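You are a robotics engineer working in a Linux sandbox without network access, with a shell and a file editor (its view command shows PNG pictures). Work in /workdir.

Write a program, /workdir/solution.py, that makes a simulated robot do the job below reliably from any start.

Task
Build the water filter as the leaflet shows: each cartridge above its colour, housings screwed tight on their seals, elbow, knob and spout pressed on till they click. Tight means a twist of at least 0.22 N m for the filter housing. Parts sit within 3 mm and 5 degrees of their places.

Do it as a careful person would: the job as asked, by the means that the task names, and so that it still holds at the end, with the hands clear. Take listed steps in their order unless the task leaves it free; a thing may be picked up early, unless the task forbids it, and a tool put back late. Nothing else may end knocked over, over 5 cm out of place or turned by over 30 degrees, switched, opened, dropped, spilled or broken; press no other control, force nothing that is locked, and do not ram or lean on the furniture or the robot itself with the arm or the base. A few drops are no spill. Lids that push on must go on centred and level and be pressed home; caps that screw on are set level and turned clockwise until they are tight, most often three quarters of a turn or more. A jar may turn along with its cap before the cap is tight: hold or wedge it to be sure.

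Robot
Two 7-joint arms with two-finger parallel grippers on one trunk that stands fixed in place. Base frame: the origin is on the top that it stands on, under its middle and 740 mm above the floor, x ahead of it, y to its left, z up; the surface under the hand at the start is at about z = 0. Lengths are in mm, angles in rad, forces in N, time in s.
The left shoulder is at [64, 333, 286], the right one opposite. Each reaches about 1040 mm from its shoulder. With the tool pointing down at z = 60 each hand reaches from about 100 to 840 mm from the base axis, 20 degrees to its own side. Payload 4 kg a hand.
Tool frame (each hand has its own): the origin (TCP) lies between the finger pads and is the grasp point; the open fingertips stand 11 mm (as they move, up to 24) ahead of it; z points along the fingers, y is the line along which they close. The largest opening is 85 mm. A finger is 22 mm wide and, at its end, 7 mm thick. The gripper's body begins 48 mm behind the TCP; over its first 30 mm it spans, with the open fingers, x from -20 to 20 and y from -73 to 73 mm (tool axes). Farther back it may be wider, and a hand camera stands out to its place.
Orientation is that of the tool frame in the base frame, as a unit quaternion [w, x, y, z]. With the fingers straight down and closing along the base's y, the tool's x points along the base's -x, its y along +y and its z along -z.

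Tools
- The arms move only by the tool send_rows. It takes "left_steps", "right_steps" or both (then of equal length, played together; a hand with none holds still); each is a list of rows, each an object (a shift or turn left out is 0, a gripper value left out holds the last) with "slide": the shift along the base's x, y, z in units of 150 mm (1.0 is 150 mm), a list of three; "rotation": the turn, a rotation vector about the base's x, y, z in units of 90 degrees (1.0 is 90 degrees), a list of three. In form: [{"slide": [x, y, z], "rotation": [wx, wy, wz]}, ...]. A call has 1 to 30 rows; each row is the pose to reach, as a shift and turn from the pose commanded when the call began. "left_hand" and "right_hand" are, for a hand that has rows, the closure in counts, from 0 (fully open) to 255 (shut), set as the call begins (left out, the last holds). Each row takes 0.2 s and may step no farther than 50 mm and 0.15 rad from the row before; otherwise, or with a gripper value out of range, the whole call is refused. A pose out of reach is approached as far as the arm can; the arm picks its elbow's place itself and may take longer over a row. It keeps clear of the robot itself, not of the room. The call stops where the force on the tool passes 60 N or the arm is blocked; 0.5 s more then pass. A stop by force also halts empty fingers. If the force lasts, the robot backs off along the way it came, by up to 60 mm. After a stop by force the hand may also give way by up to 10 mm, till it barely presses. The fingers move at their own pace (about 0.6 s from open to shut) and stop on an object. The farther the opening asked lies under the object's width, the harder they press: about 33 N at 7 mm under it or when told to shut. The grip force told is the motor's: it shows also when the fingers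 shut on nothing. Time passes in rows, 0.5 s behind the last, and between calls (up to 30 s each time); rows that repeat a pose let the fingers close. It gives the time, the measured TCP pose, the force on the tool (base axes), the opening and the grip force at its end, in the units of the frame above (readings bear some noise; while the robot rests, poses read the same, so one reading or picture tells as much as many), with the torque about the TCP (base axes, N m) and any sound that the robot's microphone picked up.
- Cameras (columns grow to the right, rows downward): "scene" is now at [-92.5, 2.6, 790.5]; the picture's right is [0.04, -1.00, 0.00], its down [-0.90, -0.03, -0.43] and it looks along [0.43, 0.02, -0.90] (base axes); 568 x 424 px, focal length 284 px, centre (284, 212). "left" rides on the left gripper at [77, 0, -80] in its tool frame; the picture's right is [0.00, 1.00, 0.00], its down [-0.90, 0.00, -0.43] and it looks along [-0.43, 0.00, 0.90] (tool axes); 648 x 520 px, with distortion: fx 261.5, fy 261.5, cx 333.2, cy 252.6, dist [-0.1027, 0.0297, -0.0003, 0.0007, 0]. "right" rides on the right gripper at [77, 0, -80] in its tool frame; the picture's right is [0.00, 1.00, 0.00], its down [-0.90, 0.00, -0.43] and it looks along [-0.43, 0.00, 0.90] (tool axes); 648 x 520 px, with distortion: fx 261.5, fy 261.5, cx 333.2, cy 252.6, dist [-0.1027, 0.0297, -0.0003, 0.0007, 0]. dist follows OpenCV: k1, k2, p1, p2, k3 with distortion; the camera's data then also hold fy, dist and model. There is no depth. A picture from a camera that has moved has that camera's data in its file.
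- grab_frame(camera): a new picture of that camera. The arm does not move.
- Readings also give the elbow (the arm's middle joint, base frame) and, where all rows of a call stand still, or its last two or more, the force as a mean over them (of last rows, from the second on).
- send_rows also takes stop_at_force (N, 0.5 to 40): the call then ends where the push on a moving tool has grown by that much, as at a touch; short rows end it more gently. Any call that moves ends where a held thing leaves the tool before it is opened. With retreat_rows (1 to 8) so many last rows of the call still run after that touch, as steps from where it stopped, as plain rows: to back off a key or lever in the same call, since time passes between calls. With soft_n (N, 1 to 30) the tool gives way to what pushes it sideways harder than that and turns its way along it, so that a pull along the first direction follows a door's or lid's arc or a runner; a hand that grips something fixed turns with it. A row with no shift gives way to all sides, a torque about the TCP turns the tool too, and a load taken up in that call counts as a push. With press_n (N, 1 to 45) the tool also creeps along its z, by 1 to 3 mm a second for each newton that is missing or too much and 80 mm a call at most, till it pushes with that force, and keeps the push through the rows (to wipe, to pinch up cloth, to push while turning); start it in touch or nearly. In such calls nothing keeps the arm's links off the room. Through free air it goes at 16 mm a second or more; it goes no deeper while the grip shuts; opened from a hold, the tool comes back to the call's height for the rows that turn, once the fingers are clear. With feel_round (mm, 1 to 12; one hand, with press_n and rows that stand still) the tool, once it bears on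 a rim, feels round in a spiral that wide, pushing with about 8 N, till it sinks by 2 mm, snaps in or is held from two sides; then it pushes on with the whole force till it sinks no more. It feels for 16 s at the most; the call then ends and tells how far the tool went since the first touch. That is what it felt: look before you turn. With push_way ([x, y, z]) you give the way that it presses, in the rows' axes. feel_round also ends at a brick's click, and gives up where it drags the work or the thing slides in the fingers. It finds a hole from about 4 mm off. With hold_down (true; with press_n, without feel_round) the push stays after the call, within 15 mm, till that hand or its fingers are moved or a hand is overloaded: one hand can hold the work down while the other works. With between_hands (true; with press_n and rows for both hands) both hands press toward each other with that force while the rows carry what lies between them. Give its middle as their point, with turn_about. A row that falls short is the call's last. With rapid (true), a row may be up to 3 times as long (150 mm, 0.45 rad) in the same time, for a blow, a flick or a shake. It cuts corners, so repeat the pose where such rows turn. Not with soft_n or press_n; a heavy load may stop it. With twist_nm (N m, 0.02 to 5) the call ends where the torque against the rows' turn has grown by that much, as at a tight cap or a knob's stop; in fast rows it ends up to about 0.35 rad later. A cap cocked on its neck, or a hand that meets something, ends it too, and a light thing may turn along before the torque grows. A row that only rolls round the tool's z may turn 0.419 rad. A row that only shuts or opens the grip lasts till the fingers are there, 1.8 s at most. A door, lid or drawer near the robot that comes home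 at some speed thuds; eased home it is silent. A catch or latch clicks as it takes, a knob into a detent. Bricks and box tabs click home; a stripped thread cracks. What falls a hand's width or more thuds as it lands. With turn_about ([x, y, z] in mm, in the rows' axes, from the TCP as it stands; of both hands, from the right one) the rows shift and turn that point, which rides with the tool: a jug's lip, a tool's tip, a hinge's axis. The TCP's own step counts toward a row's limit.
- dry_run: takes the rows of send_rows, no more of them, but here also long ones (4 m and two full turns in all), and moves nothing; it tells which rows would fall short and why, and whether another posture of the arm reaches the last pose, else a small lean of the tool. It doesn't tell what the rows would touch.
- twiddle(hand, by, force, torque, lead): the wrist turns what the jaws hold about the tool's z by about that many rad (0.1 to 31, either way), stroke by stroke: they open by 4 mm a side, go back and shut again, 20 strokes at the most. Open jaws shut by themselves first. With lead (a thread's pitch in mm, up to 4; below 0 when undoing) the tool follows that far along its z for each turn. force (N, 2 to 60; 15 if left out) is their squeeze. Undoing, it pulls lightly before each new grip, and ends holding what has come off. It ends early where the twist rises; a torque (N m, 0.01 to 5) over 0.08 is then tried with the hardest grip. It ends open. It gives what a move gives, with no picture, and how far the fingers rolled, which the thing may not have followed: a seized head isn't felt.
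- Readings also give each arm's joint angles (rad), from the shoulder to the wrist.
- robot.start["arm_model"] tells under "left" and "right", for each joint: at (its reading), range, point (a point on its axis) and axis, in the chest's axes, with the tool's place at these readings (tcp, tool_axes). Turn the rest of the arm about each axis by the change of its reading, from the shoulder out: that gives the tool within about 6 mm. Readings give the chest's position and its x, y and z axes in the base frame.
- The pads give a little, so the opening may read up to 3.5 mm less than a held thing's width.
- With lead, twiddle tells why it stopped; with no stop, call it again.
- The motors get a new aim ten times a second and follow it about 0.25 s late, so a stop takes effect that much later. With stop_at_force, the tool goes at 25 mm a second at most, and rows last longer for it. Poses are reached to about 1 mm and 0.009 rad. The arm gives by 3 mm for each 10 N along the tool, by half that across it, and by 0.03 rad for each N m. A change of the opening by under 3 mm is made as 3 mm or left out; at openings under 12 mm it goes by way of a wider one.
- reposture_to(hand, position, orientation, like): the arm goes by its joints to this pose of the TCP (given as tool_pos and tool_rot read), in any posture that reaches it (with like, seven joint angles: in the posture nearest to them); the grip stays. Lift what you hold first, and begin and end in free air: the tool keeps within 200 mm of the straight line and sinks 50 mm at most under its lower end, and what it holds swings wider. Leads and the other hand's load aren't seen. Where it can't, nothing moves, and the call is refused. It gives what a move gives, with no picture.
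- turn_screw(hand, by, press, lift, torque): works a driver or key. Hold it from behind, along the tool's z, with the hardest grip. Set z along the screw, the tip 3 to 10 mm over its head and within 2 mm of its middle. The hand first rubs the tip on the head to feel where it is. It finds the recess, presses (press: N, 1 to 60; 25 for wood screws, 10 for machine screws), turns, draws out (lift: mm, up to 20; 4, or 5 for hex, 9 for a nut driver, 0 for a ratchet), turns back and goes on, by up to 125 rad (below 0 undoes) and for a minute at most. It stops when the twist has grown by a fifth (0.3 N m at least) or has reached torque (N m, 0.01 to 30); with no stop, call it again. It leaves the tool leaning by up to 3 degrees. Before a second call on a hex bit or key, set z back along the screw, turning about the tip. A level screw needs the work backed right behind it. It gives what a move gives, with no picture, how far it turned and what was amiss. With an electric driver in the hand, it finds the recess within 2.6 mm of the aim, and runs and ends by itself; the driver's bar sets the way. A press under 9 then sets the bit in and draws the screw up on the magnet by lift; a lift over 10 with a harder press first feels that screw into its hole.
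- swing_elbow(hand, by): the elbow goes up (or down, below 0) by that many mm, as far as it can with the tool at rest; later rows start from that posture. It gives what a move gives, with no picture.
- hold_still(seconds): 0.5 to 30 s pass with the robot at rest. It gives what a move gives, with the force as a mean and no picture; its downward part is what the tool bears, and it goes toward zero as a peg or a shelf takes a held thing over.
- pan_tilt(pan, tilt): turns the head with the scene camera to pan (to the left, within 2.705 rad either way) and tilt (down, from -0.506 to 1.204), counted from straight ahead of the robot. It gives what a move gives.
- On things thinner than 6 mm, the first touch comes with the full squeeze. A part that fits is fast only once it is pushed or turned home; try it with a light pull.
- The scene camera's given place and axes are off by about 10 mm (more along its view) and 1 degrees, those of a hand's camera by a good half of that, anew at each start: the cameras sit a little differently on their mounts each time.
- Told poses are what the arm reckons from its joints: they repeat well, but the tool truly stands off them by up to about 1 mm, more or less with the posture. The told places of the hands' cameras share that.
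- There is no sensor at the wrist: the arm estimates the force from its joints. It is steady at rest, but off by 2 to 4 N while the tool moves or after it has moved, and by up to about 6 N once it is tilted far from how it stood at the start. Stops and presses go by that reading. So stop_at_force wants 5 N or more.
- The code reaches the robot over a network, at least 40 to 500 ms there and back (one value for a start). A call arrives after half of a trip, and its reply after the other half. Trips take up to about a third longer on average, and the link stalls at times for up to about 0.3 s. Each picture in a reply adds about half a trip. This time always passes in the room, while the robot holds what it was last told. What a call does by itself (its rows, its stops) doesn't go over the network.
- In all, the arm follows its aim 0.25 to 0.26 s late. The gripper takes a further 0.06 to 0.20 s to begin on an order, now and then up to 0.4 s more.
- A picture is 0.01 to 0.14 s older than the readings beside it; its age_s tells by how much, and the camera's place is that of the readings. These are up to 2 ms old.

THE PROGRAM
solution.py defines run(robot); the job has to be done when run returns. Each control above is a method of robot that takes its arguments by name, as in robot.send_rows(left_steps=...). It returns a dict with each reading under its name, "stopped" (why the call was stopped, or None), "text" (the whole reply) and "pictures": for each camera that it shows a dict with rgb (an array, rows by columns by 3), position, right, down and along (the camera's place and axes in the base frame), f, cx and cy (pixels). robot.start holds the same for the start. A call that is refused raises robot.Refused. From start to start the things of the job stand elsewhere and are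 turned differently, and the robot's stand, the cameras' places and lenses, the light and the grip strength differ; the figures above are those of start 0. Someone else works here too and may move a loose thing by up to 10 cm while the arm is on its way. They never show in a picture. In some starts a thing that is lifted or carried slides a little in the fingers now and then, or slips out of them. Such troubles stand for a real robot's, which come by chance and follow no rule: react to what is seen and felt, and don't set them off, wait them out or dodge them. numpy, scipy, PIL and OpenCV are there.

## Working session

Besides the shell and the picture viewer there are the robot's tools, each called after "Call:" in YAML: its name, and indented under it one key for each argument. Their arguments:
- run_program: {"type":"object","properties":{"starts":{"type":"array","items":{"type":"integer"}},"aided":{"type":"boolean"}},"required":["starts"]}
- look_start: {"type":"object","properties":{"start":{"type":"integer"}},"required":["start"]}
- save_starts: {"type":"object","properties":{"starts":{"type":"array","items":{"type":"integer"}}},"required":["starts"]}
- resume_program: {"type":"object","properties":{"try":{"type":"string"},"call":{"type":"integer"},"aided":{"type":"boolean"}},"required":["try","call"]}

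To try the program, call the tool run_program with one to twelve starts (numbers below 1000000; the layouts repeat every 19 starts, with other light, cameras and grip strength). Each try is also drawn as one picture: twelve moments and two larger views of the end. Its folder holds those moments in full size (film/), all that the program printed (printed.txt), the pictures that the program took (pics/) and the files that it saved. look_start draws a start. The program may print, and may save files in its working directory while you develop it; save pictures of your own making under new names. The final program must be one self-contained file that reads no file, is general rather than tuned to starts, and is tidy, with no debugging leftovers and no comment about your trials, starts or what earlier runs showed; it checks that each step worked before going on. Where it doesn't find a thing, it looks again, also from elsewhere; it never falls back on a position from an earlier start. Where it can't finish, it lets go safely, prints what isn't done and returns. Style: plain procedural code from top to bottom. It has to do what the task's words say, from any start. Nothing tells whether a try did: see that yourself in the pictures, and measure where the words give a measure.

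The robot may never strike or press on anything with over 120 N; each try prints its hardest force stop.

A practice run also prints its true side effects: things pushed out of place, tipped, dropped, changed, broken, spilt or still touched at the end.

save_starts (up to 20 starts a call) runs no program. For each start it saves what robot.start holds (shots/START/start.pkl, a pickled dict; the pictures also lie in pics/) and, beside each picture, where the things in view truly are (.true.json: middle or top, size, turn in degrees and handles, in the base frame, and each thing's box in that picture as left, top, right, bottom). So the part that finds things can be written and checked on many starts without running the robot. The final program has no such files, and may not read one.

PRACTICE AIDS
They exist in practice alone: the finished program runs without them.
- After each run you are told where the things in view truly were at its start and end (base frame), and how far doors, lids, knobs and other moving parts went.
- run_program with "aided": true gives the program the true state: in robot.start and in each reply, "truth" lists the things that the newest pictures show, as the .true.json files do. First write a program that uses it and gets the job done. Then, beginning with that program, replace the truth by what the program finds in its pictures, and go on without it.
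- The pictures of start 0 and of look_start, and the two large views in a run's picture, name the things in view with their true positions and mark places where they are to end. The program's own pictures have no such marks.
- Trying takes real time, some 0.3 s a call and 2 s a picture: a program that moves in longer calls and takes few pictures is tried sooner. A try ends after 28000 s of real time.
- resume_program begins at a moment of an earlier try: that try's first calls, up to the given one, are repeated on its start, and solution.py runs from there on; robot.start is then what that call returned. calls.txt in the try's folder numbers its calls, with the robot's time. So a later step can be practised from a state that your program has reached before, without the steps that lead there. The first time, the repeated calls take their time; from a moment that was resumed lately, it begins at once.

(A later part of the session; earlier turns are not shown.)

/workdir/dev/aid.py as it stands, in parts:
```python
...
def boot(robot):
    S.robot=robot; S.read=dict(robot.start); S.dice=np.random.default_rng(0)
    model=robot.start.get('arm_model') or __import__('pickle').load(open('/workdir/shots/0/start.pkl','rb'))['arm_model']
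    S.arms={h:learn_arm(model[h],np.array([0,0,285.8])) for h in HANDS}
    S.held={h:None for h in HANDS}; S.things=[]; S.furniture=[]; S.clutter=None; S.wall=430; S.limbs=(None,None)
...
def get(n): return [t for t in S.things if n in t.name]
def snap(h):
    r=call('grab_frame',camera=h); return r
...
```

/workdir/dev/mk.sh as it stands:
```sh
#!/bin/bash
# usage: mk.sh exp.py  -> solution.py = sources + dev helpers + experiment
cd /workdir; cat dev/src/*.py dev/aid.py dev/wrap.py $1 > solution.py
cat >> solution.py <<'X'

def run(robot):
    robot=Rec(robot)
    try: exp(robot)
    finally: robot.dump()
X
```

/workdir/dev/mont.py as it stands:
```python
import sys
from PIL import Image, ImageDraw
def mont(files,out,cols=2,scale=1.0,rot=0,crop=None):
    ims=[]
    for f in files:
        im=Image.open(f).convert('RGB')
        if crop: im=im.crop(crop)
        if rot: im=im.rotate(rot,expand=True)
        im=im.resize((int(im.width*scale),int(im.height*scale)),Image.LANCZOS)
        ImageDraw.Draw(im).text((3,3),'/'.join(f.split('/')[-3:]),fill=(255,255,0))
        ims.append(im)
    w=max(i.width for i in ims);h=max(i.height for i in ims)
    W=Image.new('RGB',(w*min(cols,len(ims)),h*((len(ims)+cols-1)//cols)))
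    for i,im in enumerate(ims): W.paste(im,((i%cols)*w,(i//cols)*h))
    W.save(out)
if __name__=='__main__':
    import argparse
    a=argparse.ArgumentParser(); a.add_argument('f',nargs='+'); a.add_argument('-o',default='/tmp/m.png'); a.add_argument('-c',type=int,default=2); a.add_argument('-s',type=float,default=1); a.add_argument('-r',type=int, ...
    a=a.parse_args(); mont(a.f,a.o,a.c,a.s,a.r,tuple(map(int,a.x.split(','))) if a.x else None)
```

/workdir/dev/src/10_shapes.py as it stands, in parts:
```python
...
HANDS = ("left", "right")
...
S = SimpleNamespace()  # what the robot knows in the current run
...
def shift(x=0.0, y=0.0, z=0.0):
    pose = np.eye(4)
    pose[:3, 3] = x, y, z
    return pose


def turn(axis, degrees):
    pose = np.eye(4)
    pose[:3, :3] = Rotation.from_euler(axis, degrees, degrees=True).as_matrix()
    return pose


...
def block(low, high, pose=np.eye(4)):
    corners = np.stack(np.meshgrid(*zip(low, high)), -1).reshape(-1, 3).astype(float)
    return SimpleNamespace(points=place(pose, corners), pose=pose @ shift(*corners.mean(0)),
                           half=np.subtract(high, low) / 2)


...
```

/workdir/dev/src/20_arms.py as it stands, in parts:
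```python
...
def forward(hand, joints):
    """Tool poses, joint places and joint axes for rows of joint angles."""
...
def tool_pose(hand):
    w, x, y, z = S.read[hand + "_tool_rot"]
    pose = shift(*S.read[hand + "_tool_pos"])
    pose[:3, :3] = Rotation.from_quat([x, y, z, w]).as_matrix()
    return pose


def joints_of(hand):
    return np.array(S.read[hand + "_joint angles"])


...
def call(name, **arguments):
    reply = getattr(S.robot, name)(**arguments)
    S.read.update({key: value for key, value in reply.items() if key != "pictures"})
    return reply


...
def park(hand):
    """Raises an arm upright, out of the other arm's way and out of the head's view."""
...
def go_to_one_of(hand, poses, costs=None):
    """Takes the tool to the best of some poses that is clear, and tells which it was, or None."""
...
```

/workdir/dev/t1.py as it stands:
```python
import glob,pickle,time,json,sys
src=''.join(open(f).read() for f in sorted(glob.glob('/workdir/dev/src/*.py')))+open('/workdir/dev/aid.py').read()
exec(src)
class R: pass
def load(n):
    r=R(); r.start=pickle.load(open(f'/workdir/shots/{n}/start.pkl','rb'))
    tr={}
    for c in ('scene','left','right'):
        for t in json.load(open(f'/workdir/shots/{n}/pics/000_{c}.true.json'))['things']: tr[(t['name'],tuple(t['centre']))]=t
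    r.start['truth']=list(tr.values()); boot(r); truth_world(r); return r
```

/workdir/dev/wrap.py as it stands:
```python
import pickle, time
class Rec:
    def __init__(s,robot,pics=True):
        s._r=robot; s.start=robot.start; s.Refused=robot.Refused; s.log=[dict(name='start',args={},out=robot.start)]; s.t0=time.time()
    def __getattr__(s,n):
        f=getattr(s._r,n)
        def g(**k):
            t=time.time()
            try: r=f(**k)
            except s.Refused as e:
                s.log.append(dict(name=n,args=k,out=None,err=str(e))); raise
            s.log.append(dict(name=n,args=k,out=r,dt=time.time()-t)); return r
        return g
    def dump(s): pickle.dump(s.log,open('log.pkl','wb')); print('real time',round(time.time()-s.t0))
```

View /tmp/a.png

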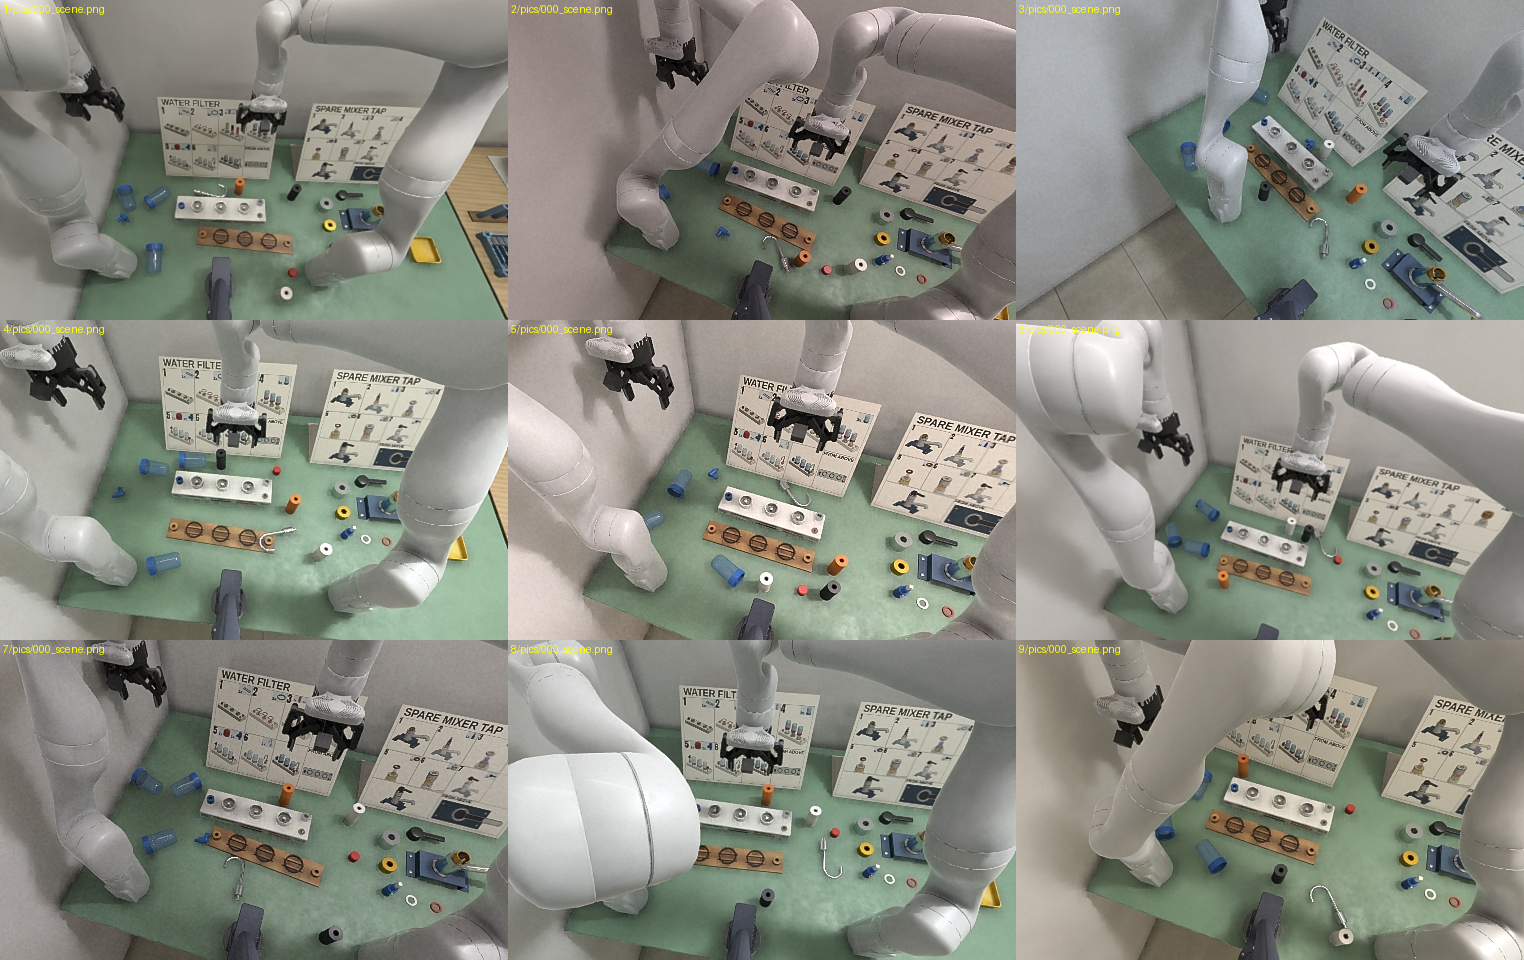

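View /tmp/b.png

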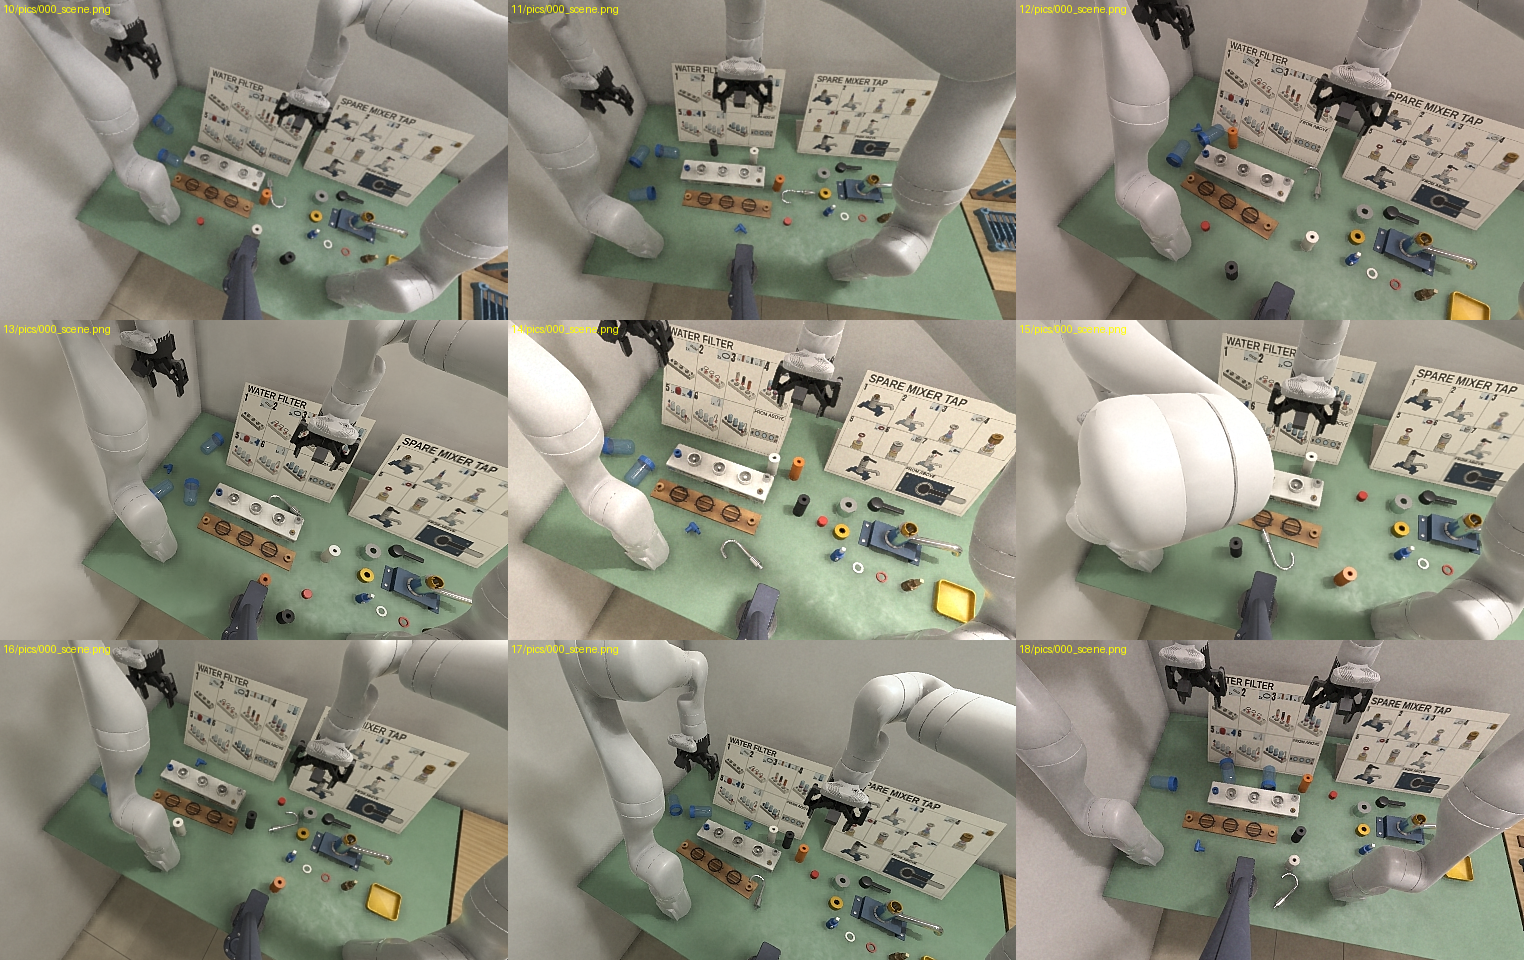

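```bash
cd /workdir; cat > /tmp/h.py <<'E'
import json,pickle,numpy as np
for n in range(19):
    tr={}
    for m in (n,n+19):
      for c in ('scene','left','right'):
        for t in json.load(open(f'/workdir/shots/{m}/pics/000_{c}.true.json'))['things']: tr[(t['name'],tuple(t['centre']))]=t
    s=pickle.load(open(f'shots/{n}/start.pkl','rb'))
    b=[t for t in tr.values() if t['name']=='filter base'][0]['centre']
    print(n,b[:2],'L',np.round(s['left_tool_pos']),'R',np.round(s['right_tool_pos']),s['head pan, tilt'])
    print('    ',' '.join(f"{t['name'].split()[0][:3]+t['name'].split()[-1][:3]}({t['centre'][0]-b[0]:.0f},{t['centre'][1]-b[1]:.0f}|{t['yaw']:.0f})" for t in sorted(tr.values(),key=lambda t:t['name']) if t['name'] not in('housing seal','filter base')))
E
python3 /tmp/h.py
```

```text
0 [365.0, 10.0] L [403. 364. 309.] R [376. -15. 260.] [0.038, 1.129]
     carcar(-268,6|74) filhou(72,361|-2) filhou(-20,251|100) filhou(-126,293|94) fillea(245,113|-87) inlelb(-196,-58|158) mincar(-102,-254|-15) seaboa(-111,-17|-89) sedcar(46,-320|155) swispo(87,-263|-77) tapcov(35,-395|-90) valkno(108,-199|31)
1 [265.0, 10.0] L [412. 355. 316.] R [ 449. -101.  250.] [0.035, 1.07]
     carcar(72,-276|-51) filhou(41,240|-47) filhou(27,352|-154) filhou(-189,213|-173) fillea(246,19|-90) inlelb(-51,355|141) mincar(88,-67|-163) mincar(88,-68|-163) seaboa(-107,-90|-94) sedcar(-282,-204|-36) swispo(88,40|-89) tapcov(35,-395|-90) valkno(-214,-248|-154)
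2 [365.0, 60.0] L [396. 373. 319.] R [376. -15. 254.] [0.379, 1.061]
     carcar(46,-239|-152) filhou(84,305|-116) filhou(-200,364|143) filhou(-14,255|87) filhou(-201,364|143) fillea(199,-5|-92) inlelb(-229,93|165) mincar(-221,-165|95) seaboa(-129,-24|-95) sedcar(-183,-320|120) swispo(-227,-85|48) tapcov(35,-395|-90) valkno(-215,-251|132)
3 [365.0, 360.0] L [413. 595. 281.] R [373.  49. 253.] [0.902, 1.122]
     carcar(-185,-70|166) filhou(-296,192|-115) filhou(-128,267|101) filhou(81,275|-72) filhou(-295,192|-115) filhou(-127,267|101) filhou(82,275|-72) fillea(245,26|-93) inlelb(83,-13|104) inlelb(84,-13|104) knurin(-45,-400|-90) mincar(40,-258|-176) newcar(-122,-405|-90) sedcar(86,-83|-165) sliwas(-125,-470|-90) swispo(-141,-281|47) tapcov(35,-395|-90) taphan(85,-505|-90)
4 [365.0, 60.0] L [374. 394. 341.] R [375.  26. 250.] [0.096, 1.133]
     carcar(100,16|-53) filhou(95,115|-85) filhou(-275,140|-68) filhou(48,240|-93) fillea(247,18|-89) inlelb(-52,353|31) mincar(-47,-232|124) seaboa(-163,-14|-93) sedcar(-197,-317|29) swispo(-159,-194|-94) tapcov(35,-395|-90) valkno(95,-182|-25)
5 [365.0, 60.0] L [364. 403. 358.] R [374.  35. 336.] [0.361, 1.054]
     carcar(-191,-217|36) filhou(-163,348|-37) filhou(-225,65|68) filhou(6,318|-2) fillea(244,0|-90) inlelb(96,230|-116) mincar(-113,-224|157) seaboa(-114,6|-89) sedcar(-229,-47|61) swispo(116,-56|-120) tapcov(35,-395|-90) valkno(-205,-151|24)
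6 [365.0, 110.0] L [350. 416. 359.] R [374.  39. 331.] [0.36, 0.916]
     carcar(92,-147|-64) filhou(62,272|69) filhou(-117,233|98) filhou(-96,348|41) fillea(244,0|-90) inlelb(100,332|-85) mincar(-198,79|163) seaboa(-112,-36|-85) sedcar(101,-77|-56) swispo(101,-226|-140) tapcov(35,-395|-90) valkno(37,-279|-65)
7 [365.0, 60.0] L [466. 419. 272.] R [375. -33. 321.] [0.298, 1.107]
     carcar(-290,-260|-174) filhou(34,239|140) filhou(12,358|-110) filhou(-168,242|-49) filhou(11,358|-110) fillea(244,0|-90) inlelb(-117,132|52) mincar(86,-75|119) mincar(86,-74|120) seaboa(-114,-57|-95) sedcar(75,-282|141) sedcar(76,-282|141) swispo(-205,10|17) tapcov(35,-395|-90) valkno(-46,-306|-57) valkno(-46,-305|-57)
8 [365.0, 60.0] L [228. 299. 255.] R [374.  41. 260.] [0.164, 1.108]
     carcar(-252,-113|-97) filhou(-186,259|28) filhou(76,339|-60) filhou(-49,347|145) fillea(242,24|-87) inlelb(-24,234|-56) mincar(89,-76|-169) seaboa(-137,18|-86) sedcar(30,-228|-13) swispo(-89,-297|-166) tapcov(35,-395|-90) valkno(1,-308|32)
9 [365.0, 60.0] L [282. 363. 264.] R [451.  88. 269.] [0.323, 1.138]
     carcar(-219,-61|163) filhou(-17,256|180) filhou(-225,137|55) filhou(-174,305|33) fillea(240,56|-94) inlelb(-100,373|150) mincar(87,145|147) mincar(88,145|147) seaboa(-111,19|-91) sedcar(-323,-248|129) swispo(-253,-207|48) tapcov(35,-395|-90) valkno(63,-213|20) valkno(63,-214|20)
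10 [315.0, 210.0] L [359. 514. 337.] R [376.  10. 298.] [0.421, 1.141]
     carcar(-243,-342|-10) filhou(-53,221|-93) filhou(90,338|-110) filhou(-196,255|51) fillea(181,-44|-91) inlelb(-98,382|94) knurin(-45,-400|-90) mincar(-63,-199|-89) sedcar(-202,-213|-119) swispo(-9,-235|-142) tapcov(35,-395|-90) valkno(-240,-12|-154)
11 [365.0, 110.0] L [427. 459. 257.] R [373.  44. 353.] [0.103, 1.101]
     carcar(110,53|100) filhou(-127,298|103) filhou(79,246|-93) filhou(48,358|-15) fillea(256,11|-90) inlelb(-221,-93|135) mincar(-33,-218|110) seaboa(-120,-29|-93) sedcar(82,-115|-99) swispo(-66,-298|98) tapcov(35,-395|-90) valkno(-171,-258|-132)
12 [365.0, 260.0] L [455. 526. 356.] R [375.  38. 352.] [0.485, 1.051]
     carcar(-307,-120|47) filhou(-28,234|5) filhou(-225,234|20) filhou(94,175|-23) inlelb(108,254|41) knurin(-45,-400|-90) mincar(103,94|-8) newcar(-122,-405|-90) sedcar(-134,-277|-178) swispo(83,-217|21) tapcov(35,-395|-90) valkno(-219,18|-61)
13 [315.0, 110.0] L [411. 474. 317.] R [377.   8. 295.] [0.499, 1.093]
     carcar(-279,-212|139) filhou(-41,238|-154) filhou(-83,341|-19) filhou(197,282|164) filhou(-83,340|-19) fillea(252,-14|-87) inlelb(19,384|110) inlelb(19,383|110) mincar(-217,-120|-78) seaboa(-107,-13|-89) sedcar(-42,-273|15) swispo(68,-81|77) swispo(68,-82|77) tapcov(35,-395|-90) valkno(-183,-254|168)
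14 [365.0, 260.0] L [386. 438. 352.] R [452.  82. 279.] [0.405, 1.119]
     carcar(-24,-269|151) filhou(-41,339|-70) filhou(-222,217|-151) filhou(-100,230|171) fillea(218,68|-88) inlelb(-204,-7|153) knurin(-45,-400|-90) mincar(91,-218|47) newcar(-122,-405|-90) seaboa(-117,-4|-89) sedcar(77,-147|0) swispo(-225,-162|75) tapcov(35,-395|-90) valkno(-33,-342|-156)
15 [365.0, 60.0] L [216. 308. 277.] R [376.  14. 274.] [0.272, 1.129]
     carcar(-231,33|-75) filhou(37,245|-33) filhou(-3,394|-29) filhou(-52,269|-155) filhou(-2,394|-29) filhou(-52,268|-155) fillea(230,8|-91) inlelb(-157,310|78) mincar(-231,-257|151) seaboa(-118,-15|-92) sedcar(86,-108|28) swispo(-192,-78|-135) tapcov(35,-395|-90) valkno(36,-286|145)Traceback (most recent call last):
  File "/tmp/h.py", line 8, in <module>
    b=[t for t in tr.values() if t['name']=='filter base'][0]['centre']
      ~~~~~~~~~~~~~~~~~~~~~~~~~~~~~~~~~~~~~~~~~~~~~~~~~~~~^^^
IndexError: list index out of range
```

```bash
cd /workdir; cat > /tmp/h.py <<'E'
exec(open('/workdir/dev/t1.py').read())
A=.4441
MR=np.array([[0,1,0],[-np.cos(A),0,-np.sin(A)],[-np.sin(A),0,np.cos(A)]]).T
for n in (0,1,2,3,14,20):
    s=pickle.load(open(f'shots/{n}/start.pkl','rb')); S.read=s
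    for h in ('left','right','scene'):
        p=s['pictures'][h]; R=np.array([p['right'],p['down'],p['along']]).T
        if h=='scene': print('   scene',{k:v for k,v in p.items() if k not in('rgb','right','down','along')}); continue
        T=tool_pose(h); print(n,h,T[:3,:3].T@(p['position']-T[:3,3]),Rotation.from_matrix(T[:3,:3].T@R@MR.T).as_rotvec()*1000,p['f'],p.get('fy'),p['cx'],p['cy'],p['dist'])
print(p['right'],p['position'])
L=pickle.load(open('runs/018_start0/log.pkl','rb')); S.read={}
for l in L:
    o=l['out']
    if l['name']=='grab_frame' and 'right' in o['pictures']:
        p=o['pictures']['right']; R=np.array([p['right'],p['down'],p['along']]).T; T=tool_pose('right')
        print(p['position']-T[:3,3]-R@MR.T@[77,0,-80],Rotation.from_matrix(T[:3,:3].T@R@MR.T).as_rotvec()*1000,p.get('age_s'))
    elif o: S.read.update(o)
print(p.keys())
E
python3 /tmp/h.py
```

```text
0 left [ 76.74  -0.25 -79.45] [-0.79 -0.15  1.29] 261.5 261.5 333.2 252.6 [-0.1   0.03 -0.    0.    0.  ]
0 right [ 76.74   0.81 -79.75] [-1.83 -0.38  1.02] 261.5 261.5 333.2 252.6 [-0.1   0.03 -0.    0.    0.  ]
   scene {'position': array([-92.5,   2.6, 790.5]), 'f': 284.3, 'cx': 284.0, 'cy': 212.0, 'age_s': 0.093}
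1 left [ 77.6    0.16 -79.2 ] [-0.29 -0.41  0.99] 261.5 261.5 333.2 252.6 [-0.1   0.03 -0.    0.    0.  ]
1 right [ 76.6  -1.3 -80.3] [-0.81  0.27  1.23] 261.5 261.5 333.2 252.6 [-0.1   0.03 -0.    0.    0.  ]
   scene {'position': array([-87.6,   2.5, 794.6]), 'f': 225.6, 'cx': 284.0, 'cy': 212.0, 'age_s': 0.098}
2 left [ 76.74   0.25 -79.55] [-0.99  0.25  0.35] 261.5 261.5 333.2 252.6 [-0.1   0.03 -0.    0.    0.  ]
2 right [ 77.8    0.14 -80.3 ] [-1.16  1.52 -0.1 ] 261.5 261.5 333.2 252.6 [-0.1   0.03 -0.    0.    0.  ]
   scene {'position': array([-92. ,  27.1, 795.3]), 'f': 247.0, 'cx': 284.0, 'cy': 212.0, 'age_s': 0.028}
3 left [ 77.3    0.25 -79.6 ] [-0.52 -1.26  1.3 ] 261.5 261.5 333.2 252.6 [-0.1   0.03 -0.    0.    0.  ]
3 right [ 77.3  -1.  -80.2] [-0.4  -1.26 -0.3 ] 261.5 261.5 333.2 252.6 [-0.1   0.03 -0.    0.    0.  ]
   scene {'position': array([-117.8,   53.4,  790.9]), 'f': 256.3, 'cx': 284.0, 'cy': 212.0, 'age_s': 0.02}
14 left [ 76.6  -0.4 -79.3] [ 1.37 -0.5  -0.27] 261.5 261.5 333.2 252.6 [-0.1   0.03 -0.    0.    0.  ]
14 right [ 75.5    0.34 -80.1 ] [ 1.85 -0.63  0.39] 261.5 261.5 333.2 252.6 [-0.1   0.03 -0.    0.    0.  ]
   scene {'position': array([-97.2,  26.8, 791.1]), 'f': 288.5, 'cx': 284.0, 'cy': 212.0, 'age_s': 0.046}
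20 left [ 76.9  -0.7 -79.5] [ 0.9  -1.39  0.15] 261.5 261.5 333.2 252.6 [-0.1   0.03 -0.    0.    0.  ]
20 right [ 76.     0.05 -80.3 ] [ 0.85 -1.03 -0.37] 261.5 261.5 333.2 252.6 [-0.1   0.03 -0.    0.    0.  ]
   scene {'position': array([-99.3,  14.7, 786.7]), 'f': 227.5, 'cx': 284.0, 'cy': 212.0, 'age_s': 0.049}
[ 0.24 -0.97  0.  ] [-99.3  14.7 786.7]
[0.61 1.05 0.31] [-0.04 -2.53  1.66] 0.115
[0.2  0.81 0.3 ] [ 0.91 -0.6   0.92] 0.093
[0.31 0.81 0.53] [-1.34 -0.75  0.22] 0.107
[0.5  0.67 0.2 ] [-0.24 -2.03  0.24] 0.099
[0.75 1.13 0.11] [-1.07 -0.57 -0.62] 0.116
[0.36 1.28 0.15] [-0.92 -2.25 -1.07] 0.09
[0.6  0.99 0.37] [-0.63 -2.52 -1.  ] 0.107
[0.68 0.98 0.38] [ 0.17 -3.92  1.13] 0.111
[ 0.22  0.94 -0.29] [-2.18 -0.75  0.53] 0.112
[ 0.33  0.66 -0.06] [0.51 2.33 1.69] 0.09
[ 0.46  0.94 -0.21] [ 1.31 -1.16 -0.62] 0.113
[0.71 0.76 0.59] [-1.18  0.37  3.14] 0.112
[0.5  0.76 0.2 ] [-1.15  0.21  3.02] 0.104
[0.1  0.67 0.15] [ 1.16 -1.17  1.69] 0.116
[-0.97  0.82 -0.1 ] [ 1.93 -1.87  0.4 ] 0.109
[0.17 0.53 0.37] [1.56 0.56 0.68] 0.12
[ 0.65  0.77 -0.27] [1.49 1.01 0.99] 0.119
[0.42 0.98 0.02] [0.78 1.14 0.93] 0.099
[0.3  0.77 0.02] [-0.42 -0.36 -0.12] 0.093
[ 0.27  0.58 -0.08] [-0.75 -0.23  2.72] 0.117
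[ 0.22  0.88 -0.16] [-0.07  1.86  1.5 ] 0.121
[0.22 1.17 0.25] [ 2.32 -1.08  2.01] 0.095
[0.58 0.81 0.39] [-1.8  -1.07 -0.61] 0.101
[0.43 0.98 0.07] [ 0.22 -2.08  1.57] 0.099
[0.37 0.98 0.02] [ 1.87 -1.64  1.4 ] 0.112
dict_keys(['position', 'right', 'down', 'along', 'f', 'cx', 'cy', 'fy', 'dist', 'model', 'age_s', 'rgb'])
```

```bash
cd /workdir; cat > dev/e6.py <<'E'
MOUNT = shift(77, 0, -80) @ turn("y", -25.45) @ turn("z", 90)
def views_of(target, distance, leans, yaws):
    return [shift(*target) @ turn('z', a) @ turn('y', 180 - lean) @ shift(-77, 0, 80 - distance) for lean in leans for a in yaws]
def exp(robot):
    boot(robot)
    import json
    n=robot.start.get('truth')
    reach=max(forward('left',joints_of('left'))[1][0,:,1].max()+60, tool_pose('left')[1,3]+85)
    S.wall=max(455,reach)
    S.furniture=[block((-100,-900,0),(900,900,140)),block((0,-900,0),(400,900,330),shift(360)@turn('y',25)),block((660,-900,0),(900,900,1200))]
    for h in HANDS: park(h)
    print('parked',S.read['clock'],[tool_pose(h)[:3,3] for h in HANDS])
    tr=[]
    for pan in (-0.1,0.55):
        call('pan_tilt',pan=pan,tilt=1.15); tr+=snap('scene')['truth']
    b=[t for t in tr if t['name']=='filter base'][0]['centre']; bx,by=b[:2]
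    S.wall=by+440
    S.furniture=[block((-100,-900,0),(900,900,140)),block((0,-900,0),(400,900,330),shift(bx+80)@turn('y',25)),block((bx+390,-900,0),(900,900,1200))]
    for h,ys in (('right',(-330,-110)),('left',(110,300))):
        xs=[130,(130+bx+70)/2,bx+70]
        for y in ys:
            for i,x in enumerate(xs):
                yaws=np.arange(0,360,30); want=180*(i==1)
                cost=[0.02*abs((a-want+180)%360-180)+2*abs(np.sin(np.radians(a)))+lean*.1 for lean in (0,20) for a in yaws]
                t0=time.time()
                k=go_to_one_of(h,views_of((x,by+y,0),390,(0,20),yaws),cost)
                if k is not None: snap(h)
                print(h,x,y,k,S.read['clock'],round(time.time()-t0,1))
            xs=xs[::-1]
        # front face of the base
        k=go_to_one_of(h,[shift(bx-45,by+(-60 if h=='right' else 60),15)@turn('y',-lean)@turn('z',a)@turn('y',180)@shift(-77,0,80-d) for lean in (35,25) for d in (300,) for a in range(0,360,90)],[0,2,0,2,1,3,1,3])
        print('front',k)
        if k is not None: snap(h)
E
bash dev/mk.sh dev/e6.py
```

```text
(no output)
```

Call:
run_program:
  starts: [0,3]
  aided: true

```text
start 0: the program crashed; ended at 15 s after 7 calls; force stops 0; side effects: none; picture: runs/022_start0/film.png
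truly, at the start (base frame, mm): housing seal middle [253.0, 78.0, 19.0], turned -89.0 degrees; sediment cartridge middle [411.0, -310.0, 40.0], turned 155.0 degrees; housing seal middle [254.0, -7.0, 19.0], turned -89.0 degrees; carbon cartridge middle [97.0, 16.0, 40.0], turned 74.0 degrees; housing seal middle [255.0, -92.0, 19.0], turned -89.0 degrees; mineral cartridge middle [263.0, -244.0, 40.0], turned -15.0 degrees; filter housing middle [437.0, 371.0, 26.0], turned -2.0 degrees; filter housing middle [345.0, 261.0, 26.0], turned 100.0 degrees; filter housing middle [239.0, 303.0, 26.0], turned 94.0 degrees; inlet elbow middle [169.0, -48.0, 8.0], turned 158.0 degrees; valve knob middle [473.0, -189.0, 12.0], turned 31.0 degrees; swivel spout middle [452.0, -253.0, 9.0], turned -77.0 degrees; filter base middle [365.0, 10.0, 25.0], turned -90.0 degrees; seal board middle [254.0, -7.0, 12.0], turned -89.0 degrees; filter leaflet middle [610.0, 123.0, 133.0], turned -87.0 degrees; tap cover middle [400.0, -385.0, 19.0], turned -90.0 degrees
truly, at the end (base frame, mm): housing seal middle [253.0, 78.0, 19.0], turned -89.0 degrees; sediment cartridge middle [411.0, -310.0, 40.0], turned 155.0 degrees; housing seal middle [254.0, -7.0, 19.0], turned -89.0 degrees; carbon cartridge middle [97.0, 16.0, 40.0], turned 74.0 degrees; housing seal middle [255.0, -92.0, 19.0], turned -89.0 degrees; mineral cartridge middle [263.0, -244.0, 40.0], turned -15.0 degrees; filter housing middle [437.0, 371.0, 26.0], turned -2.0 degrees; filter housing middle [345.0, 261.0, 26.0], turned 100.0 degrees; filter housing middle [239.0, 303.0, 26.0], turned 94.0 degrees; inlet elbow middle [169.0, -48.0, 8.0], turned 158.0 degrees; valve knob middle [473.0, -189.0, 12.0], turned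 31.0 degrees; swivel spout middle [452.0, -253.0, 9.0], turned -77.0 degrees
parked 10.3 [array([515.3, 268.9, 912.3]), array([ 495.6, -286.9,  961.8])]
real time 6
Traceback (most recent call last):
  File "solution.py", line 854, in run
    try: exp(robot)
         ~~~^^^^^^^
  File "solution.py", line 833, in exp
    b=[t for t in tr if t['name']=='filter base'][0]['centre']; bx,by=b[:2]
      ~~~~~~~~~~~~~~~~~~~~~~~~~~~~~~~~~~~~~~~~~~~^^^
IndexError: list index out of range

start 3: the program crashed; ended at 15 s after 8 calls; force stops 0; side effects: none; picture: runs/022_start3/film.png
truly, at the start (base frame, mm): housing seal middle [263.0, 391.0, 19.0], turned -90.0 degrees; sediment cartridge middle [451.0, 277.0, 40.0], turned -165.0 degrees; housing seal middle [264.0, 306.0, 19.0], turned -90.0 degrees; carbon cartridge middle [180.0, 290.0, 40.0], turned 166.0 degrees; housing seal middle [264.0, 221.0, 19.0], turned -90.0 degrees; mineral cartridge middle [405.0, 102.0, 40.0], turned -176.0 degrees; filter housing middle [69.0, 552.0, 26.0], turned -115.0 degrees; filter housing middle [237.0, 627.0, 26.0], turned 101.0 degrees; filter housing middle [446.0, 635.0, 26.0], turned -72.0 degrees; inlet elbow middle [448.0, 347.0, 8.0], turned 104.0 degrees; swivel spout middle [224.0, 79.0, 9.0], turned 47.0 degrees; tap cover middle [400.0, -35.0, 19.0], turned -90.0 degrees; knurled clamp ring middle [320.0, -40.0, 12.0], turned -90.0 degrees; new tap cartridge middle [243.0, -45.0, 37.0], turned -90.0 degrees; tap handle middle [450.0, -145.0, 13.0], turned -90.0 degrees; slip washer middle [240.0, -110.0, 3.0], turned -90.0 degrees
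truly, at the end (base frame, mm): housing seal middle [263.0, 391.0, 19.0], turned -90.0 degrees; sediment cartridge middle [451.0, 277.0, 40.0], turned -165.0 degrees; housing seal middle [264.0, 306.0, 19.0], turned -90.0 degrees; carbon cartridge middle [180.0, 290.0, 40.0], turned 166.0 degrees; housing seal middle [264.0, 221.0, 19.0], turned -90.0 degrees; mineral cartridge middle [405.0, 102.0, 40.0], turned -176.0 degrees; filter housing middle [69.0, 552.0, 26.0], turned -115.0 degrees; filter housing middle [237.0, 627.0, 26.0], turned 101.0 degrees; filter housing middle [446.0, 635.0, 26.0], turned -72.0 degrees; inlet elbow middle [448.0, 347.0, 8.0], turned 104.0 degrees; swivel spout middle [224.0, 79.0, 9.0], turned 47.0 degrees
parked 10.6 [array([519.1, 476.1, 892.9]), array([ 489.6, -244. ,  961.4])]
real time 6
Traceback (most recent call last):
  File "solution.py", line 854, in run
    try: exp(robot)
         ~~~^^^^^^^
  File "solution.py", line 833, in exp
    b=[t for t in tr if t['name']=='filter base'][0]['centre']; bx,by=b[:2]
      ~~~~~~~~~~~~~~~~~~~~~~~~~~~~~~~~~~~~~~~~~~~^^^
IndexError: list index out of range
```

```bash
cd /workdir; python3 dev/mont.py runs/022_start0/pics/*scene.png runs/022_start3/pics/*scene.png -c 3 -o /tmp/a.png; ls runs/022_start0/pics; python3 -c "
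import pickle
L=pickle.load(open('runs/022_start0/log.pkl','rb'))
print([(l['name'],[t['name'] for t in (l['out'].get('truth') or [])], list(l['out'].get('pictures',{}))) for l in L[-4:]])"
```

```text
000_left.json
000_left.png
000_right.json
000_right.png
000_scene.json
000_scene.png
006_scene.json
006_scene.png
008_scene.json
008_scene.png
[('pan_tilt', ['housing seal', 'sediment cartridge', 'housing seal', 'carbon cartridge', 'housing seal', 'mineral cartridge', 'filter housing', 'filter housing', 'filter housing', 'inlet elbow', 'valve knob', 'swivel spout'], []), ('grab_frame', ['housing seal', 'sediment cartridge', 'housing seal', 'carbon cartridge', 'housing seal', 'mineral cartridge', 'filter housing', 'filter housing', 'filter housing', 'inlet elbow', 'valve knob', 'swivel spout'], ['scene']), ('pan_tilt', ['housing seal', 'sediment cartridge', 'housing seal', 'carbon cartridge', 'housing seal', 'mineral cartridge', 'filter housing', 'filter housing', 'filter housing', 'inlet elbow', 'valve knob', 'swivel spout'], []), ('grab_frame', ['housing seal', 'sediment cartridge', 'housing seal', 'carbon cartridge', 'housing seal', 'mineral cartridge', 'filter housing', 'filter housing', 'filter housing', 'inlet elbow', 'valve knob', 'swivel spout'], ['scene'])]
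```

View /tmp/a.png

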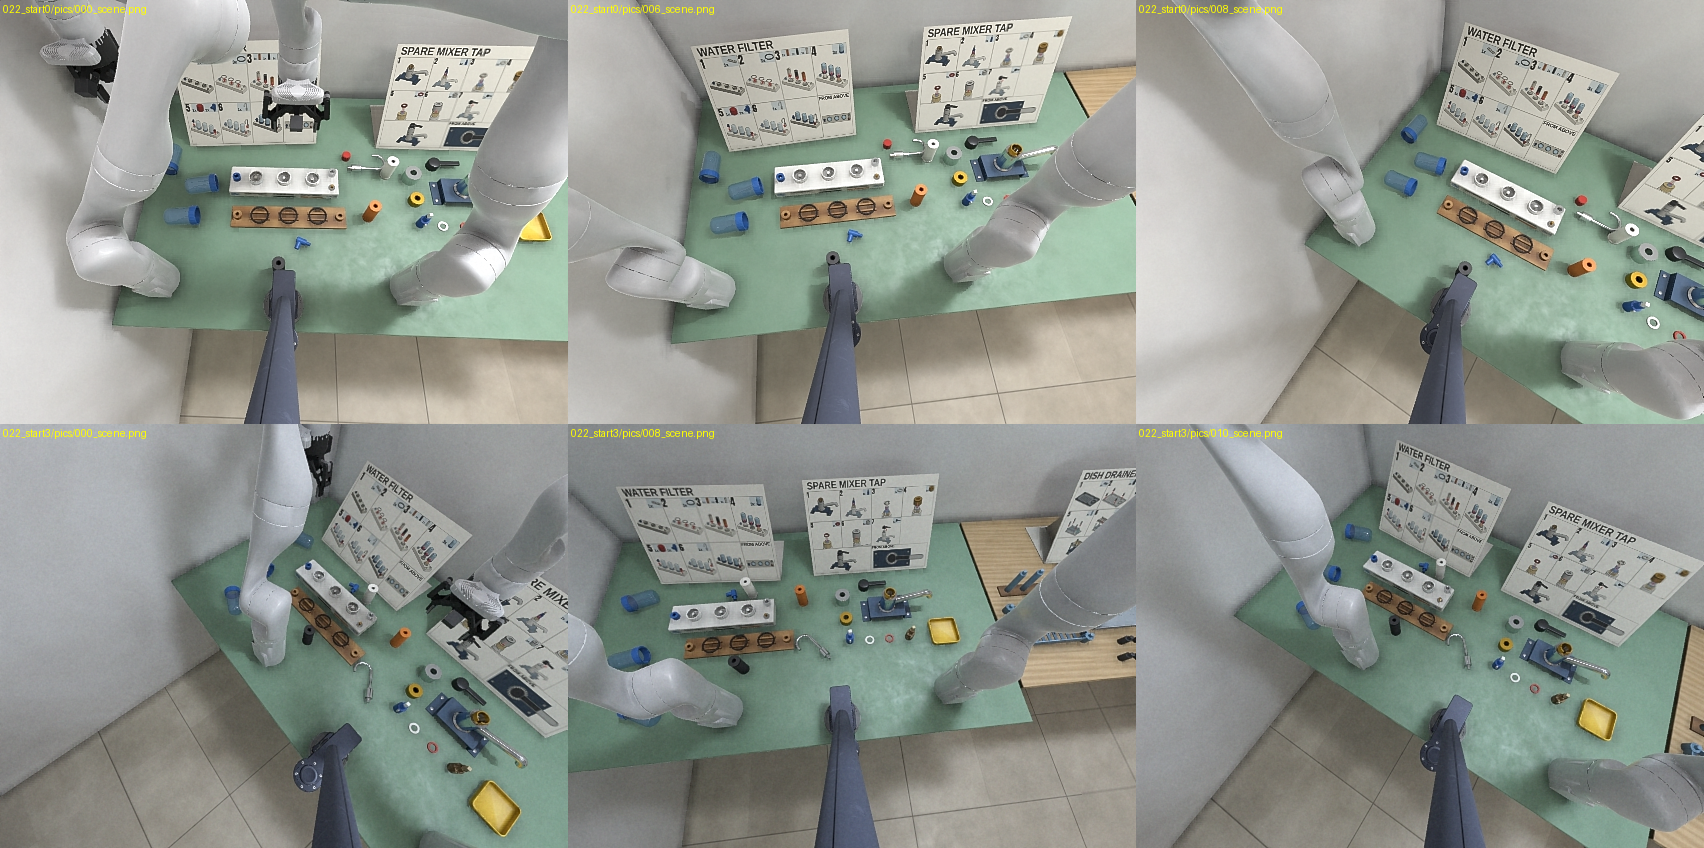

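```bash
cd /workdir; cat > /tmp/h.py <<'E'
import pickle,numpy as np,cv2
np.set_printoptions(precision=2,suppress=True,linewidth=170)
def mat(rgb):
    f=np.log(cv2.GaussianBlur(rgb.astype(np.float32),(0,0),2)+4).reshape(-1,3); g=f[:,1]-(f[:,0]+f[:,2])/2
    k=(g>np.percentile(g,90)-0.06)&(f[:,1]>3.8)
    return np.exp(np.median(f[k],0))-4,k.mean(), np.percentile(rgb[...,1],[1,50,99])
for r in ('018_start0','006_start14'):
  L=pickle.load(open(f'runs/{r}/log.pkl','rb'))
  for l in L:
    o=l.get('out') or {}
    for c,p in (o.get('pictures') or ({'x':l['pic']} if 'pic' in l else {})).items():
        print(r,c,*mat(p['rgb']),p['position'], p['rgb'][480:510,300:360].mean((0,1)))
for n in range(19):
    s=pickle.load(open(f'shots/{n}/start.pkl','rb'))
    print(n,[mat(s['pictures'][c]['rgb'])[0].round() for c in ('scene','left','right')])
E
python3 /tmp/h.py
```

```text
018_start0 right [148.27 173.88 153.72] 0.5967503561253561 [ 19. 154. 226.] [ 302.7 -199.5  191.6] [28.19 29.86 26.67]
018_start0 right [137.79 161.77 142.86] 0.5959223646723647 [ 16. 143. 211.] [ 302.7 -199.5  191.7] [25.2  26.94 23.91]
018_start0 right [118.89 141.15 122.16] 0.604454534662868 [ 13. 134. 249.] [ 536.1 -282.9  170.2] [29.08 28.34 26.32]
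018_start0 right [134.12 157.44 139.03] 0.5984983380816714 [ 14. 140. 203.] [ 302.6 -198.6  183.5] [23.8  25.53 22.63]
018_start0 right [141.55 165.73 146.54] 0.5977089268755935 [ 15. 147. 211.] [ 303.2 -199.6  166.6] [25.69 27.62 24.28]
018_start0 right [138.34 161.92 143.04] 0.5804932336182336 [ 13. 143. 203.] [ 303.2 -198.3  149.2] [24.96 27.2  23.76]
018_start0 right [144.44 168.94 149.35] 0.5807039411206077 [ 14.59 149.   212.  ] [ 303.4 -197.9  149.5] [26.58 28.66 25.16]
018_start0 right [147.11 172.1  152.11] 0.5807098765432098 [ 15. 152. 216.] [ 303.8 -197.7  149.3] [27.16 29.49 25.89]
018_start0 right [154.01 179.97 159.22] 0.5803715574548908 [ 16. 159. 226.] [ 303.7 -197.6  148.1] [29.01 31.31 27.6 ]
018_start0 right [138.98 163.06 144.06] 0.5997477445394112 [ 16. 145. 206.] [ 302.2 -199.1  185.6] [25.61 27.31 24.19]
018_start0 right [102.56 120.14 103.2 ] 0.5006855413105413 [ 16. 112. 248.] [169.4   7.1 134.9] [29.9  30.46 28.6 ]
018_start0 right [143.16 166.48 147.13] 0.4484300807217474 [ 20. 139. 226.] [178.2 -25.5 197.3] [47.31 46.34 46.17]
018_start0 right [106.21 125.86 110.62] 0.367951685660019 [ 10. 105. 189.] [122.7 150.4  90.3] [16.19 20.09 16.35]
018_start0 right [105.64 126.91 111.9 ] 0.4648088793922127 [ 11. 105. 201.] [122.8 150.9  54.2] [17.89 22.4  18.25]
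018_start0 right [126.45 150.99 131.83] 0.431184710351377 [ 14. 126. 201.] [ 87.1 149.6  86.7] [19.17 23.59 19.43]
018_start0 right [108.41 129.83 111.07] 0.41113485280151946 [ 13. 116. 255.] [328.2 154.6 195.4] [26.08 26.12 24.6 ]
018_start0 right [112.28 133.07 114.42] 0.4520269468186135 [ 15. 123. 221.] [357.3 229.6 195.8] [27.49 27.86 26.91]
018_start0 right [109.44 129.78 111.61] 0.47162571225071226 [ 14. 117. 214.] [357.6 230.4 180.1] [26.73 27.16 26.37]
018_start0 right [101.36 120.12 103.17] 0.5072886989553657 [ 12. 107. 194.] [357.6 230.1 162.4] [23.76 24.2  23.48]
018_start0 right [105.93 125.46 107.72] 0.5075439221272554 [ 14. 112. 202.] [357.3 230.1 162.2] [25.47 25.99 25.13]
018_start0 right [115.65 136.73 117.63] 0.5099596391263058 [ 16. 122. 221.] [356.6 229.4 160.9] [28.71 29.29 28.31]
018_start0 right [ 98.7  117.   100.33] 0.51875 [ 12. 103. 188.] [356.7 231.4 156.7] [23.12 23.67 22.8 ]
018_start0 right [114.29 135.48 116.53] 0.45587310066476733 [ 17. 124. 224.] [357.5 229.7 190.4] [29.86 30.32 29.34]
018_start0 right [127.82 149.68 131.52] 0.5218126780626781 [ 14. 136. 203.] [ 368.1 -243.4  170.2] [26.71 29.23 26.6 ]
018_start0 right [138.39 160.86 141.86] 0.5279647435897435 [ 19. 141. 212.] [ 445.6 -321.5  169.7] [30.06 30.37 28.22]
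018_start0 right [123.29 145.48 127.47] 0.548670465337132 [ 14. 118. 216.] [ 522.9 -244.   170.3] [24.62 25.04 23.18]
006_start14 scene [150.41 166.68 135.35] 0.25646508769598725 [ 39. 172. 255.] [-97.2  26.8 791.1] [nan nan nan]
006_start14 right [192.78 213.34 175.86] 0.3036057692307692 [ 29. 191. 255.] [376.6  82.5 359.3] [46.25 48.12 41.61]
006_start14 left [119.99 133.83 108.9 ] 0.2661710588793922 [ 15. 135. 224.] [309.2 437.3 431.5] [40.31 38.65 34.41]
006_start14 right [154.82 165.59 136.61] 0.37056623931623933 [ 30. 239. 255.] [ 380.5 -135.1  394.7] [47.57 47.88 39.01]
006_start14 right [149.38 159.56 131.  ] 0.36647970085470083 [ 30. 242. 255.] [ 380.6 -135.1  394.6] [48.12 48.44 39.59]
006_start14 right [153.18 163.46 134.4 ] 0.3685600664767331 [ 29. 241. 255.] [ 380.6 -135.1  394.5] [48.17 48.49 39.56]
006_start14 right [193.56 217.35 176.58] 0.3412155745489079 [ 28. 195. 255.] [357.4 -60.3 360.6] [43.52 42.89 35.53]
006_start14 scene [155.99 174.12 142.93] 0.27654547568429444 [ 42. 176. 252.] [-97.2  26.9 791.1] [nan nan nan]
0 [array([130., 155., 134.], dtype=float32), array([121., 145., 127.], dtype=float32), array([130., 151., 134.], dtype=float32)]
1 [array([112., 132., 109.], dtype=float32), array([ 95., 110.,  91.], dtype=float32), array([121., 128., 100.], dtype=float32)]
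2 [array([102., 111.,  95.], dtype=float32), array([ 93., 113., 100.], dtype=float32), array([ 95., 113., 103.], dtype=float32)]
3 [array([107., 131., 117.], dtype=float32), array([ 95., 121., 109.], dtype=float32), array([151., 174., 153.], dtype=float32)]
4 [array([132., 155., 130.], dtype=float32), array([120., 143., 122.], dtype=float32), array([173., 197., 160.], dtype=float32)]
5 [array([130., 146., 124.], dtype=float32), array([116., 144., 130.], dtype=float32), array([134., 159., 136.], dtype=float32)]
6 [array([114., 132., 112.], dtype=float32), array([127., 155., 135.], dtype=float32), array([146., 168., 145.], dtype=float32)]
7 [array([102., 119., 101.], dtype=float32), array([111., 132., 113.], dtype=float32), array([136., 164., 144.], dtype=float32)]
8 [array([122., 144., 123.], dtype=float32), array([105., 128., 106.], dtype=float32), array([117., 139., 117.], dtype=float32)]
9 [array([117., 136., 110.], dtype=float32), array([ 95., 110.,  87.], dtype=float32), array([112., 129., 102.], dtype=float32)]
10 [array([113., 131., 110.], dtype=float32), array([110., 129., 105.], dtype=float32), array([138., 158., 137.], dtype=float32)]
11 [array([110., 125., 102.], dtype=float32), array([ 92., 106.,  85.], dtype=float32), array([137., 155., 125.], dtype=float32)]
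12 [array([113., 125., 102.], dtype=float32), array([ 89., 109.,  96.], dtype=float32), array([129., 150., 132.], dtype=float32)]
13 [array([113., 131., 106.], dtype=float32), array([103., 119.,  93.], dtype=float32), array([127., 154., 128.], dtype=float32)]
14 [array([150., 167., 135.], dtype=float32), array([120., 134., 109.], dtype=float32), array([193., 213., 176.], dtype=float32)]
15 [array([138., 155., 128.], dtype=float32), array([112., 129., 101.], dtype=float32), array([137., 163., 140.], dtype=float32)]
16 [array([105., 122.,  97.], dtype=float32), array([105., 125.,  99.], dtype=float32), array([134., 157., 126.], dtype=float32)]
17 [array([108., 126., 101.], dtype=float32), array([117., 141., 114.], dtype=float32), array([168., 193., 158.], dtype=float32)]
18 [array([120., 135., 112.], dtype=float32), array([123., 144., 121.], dtype=float32), array([132., 153., 135.], dtype=float32)]/tmp/h.py:12: RuntimeWarning: Mean of empty slice.
  print(r,c,*mat(p['rgb']),p['position'], p['rgb'][480:510,300:360].mean((0,1)))
numpy/_core/_methods.py:136: RuntimeWarning: invalid value encountered in divide
  ret = um.true_divide(
```

```bash
cd /workdir; python3 - <<'E'
s=open('dev/e6.py').read()
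s=s.replace("b=[t for t in tr if t['name']=='filter base'][0]['centre']; bx,by=b[:2]",
"""b=[t['centre'] for t in robot.start['truth'] if t['name']=='filter base']
    b=b[0] if b else np.mean([t['centre'] for t in tr if t['name']=='housing seal'],0)+[110,20,0]
    bx,by=b[:2]""").replace("S.wall=by+440","S.wall=by+430")
open('dev/e6.py','w').write(s)
E
bash dev/mk.sh dev/e6.py
```

```text
(no output)
```

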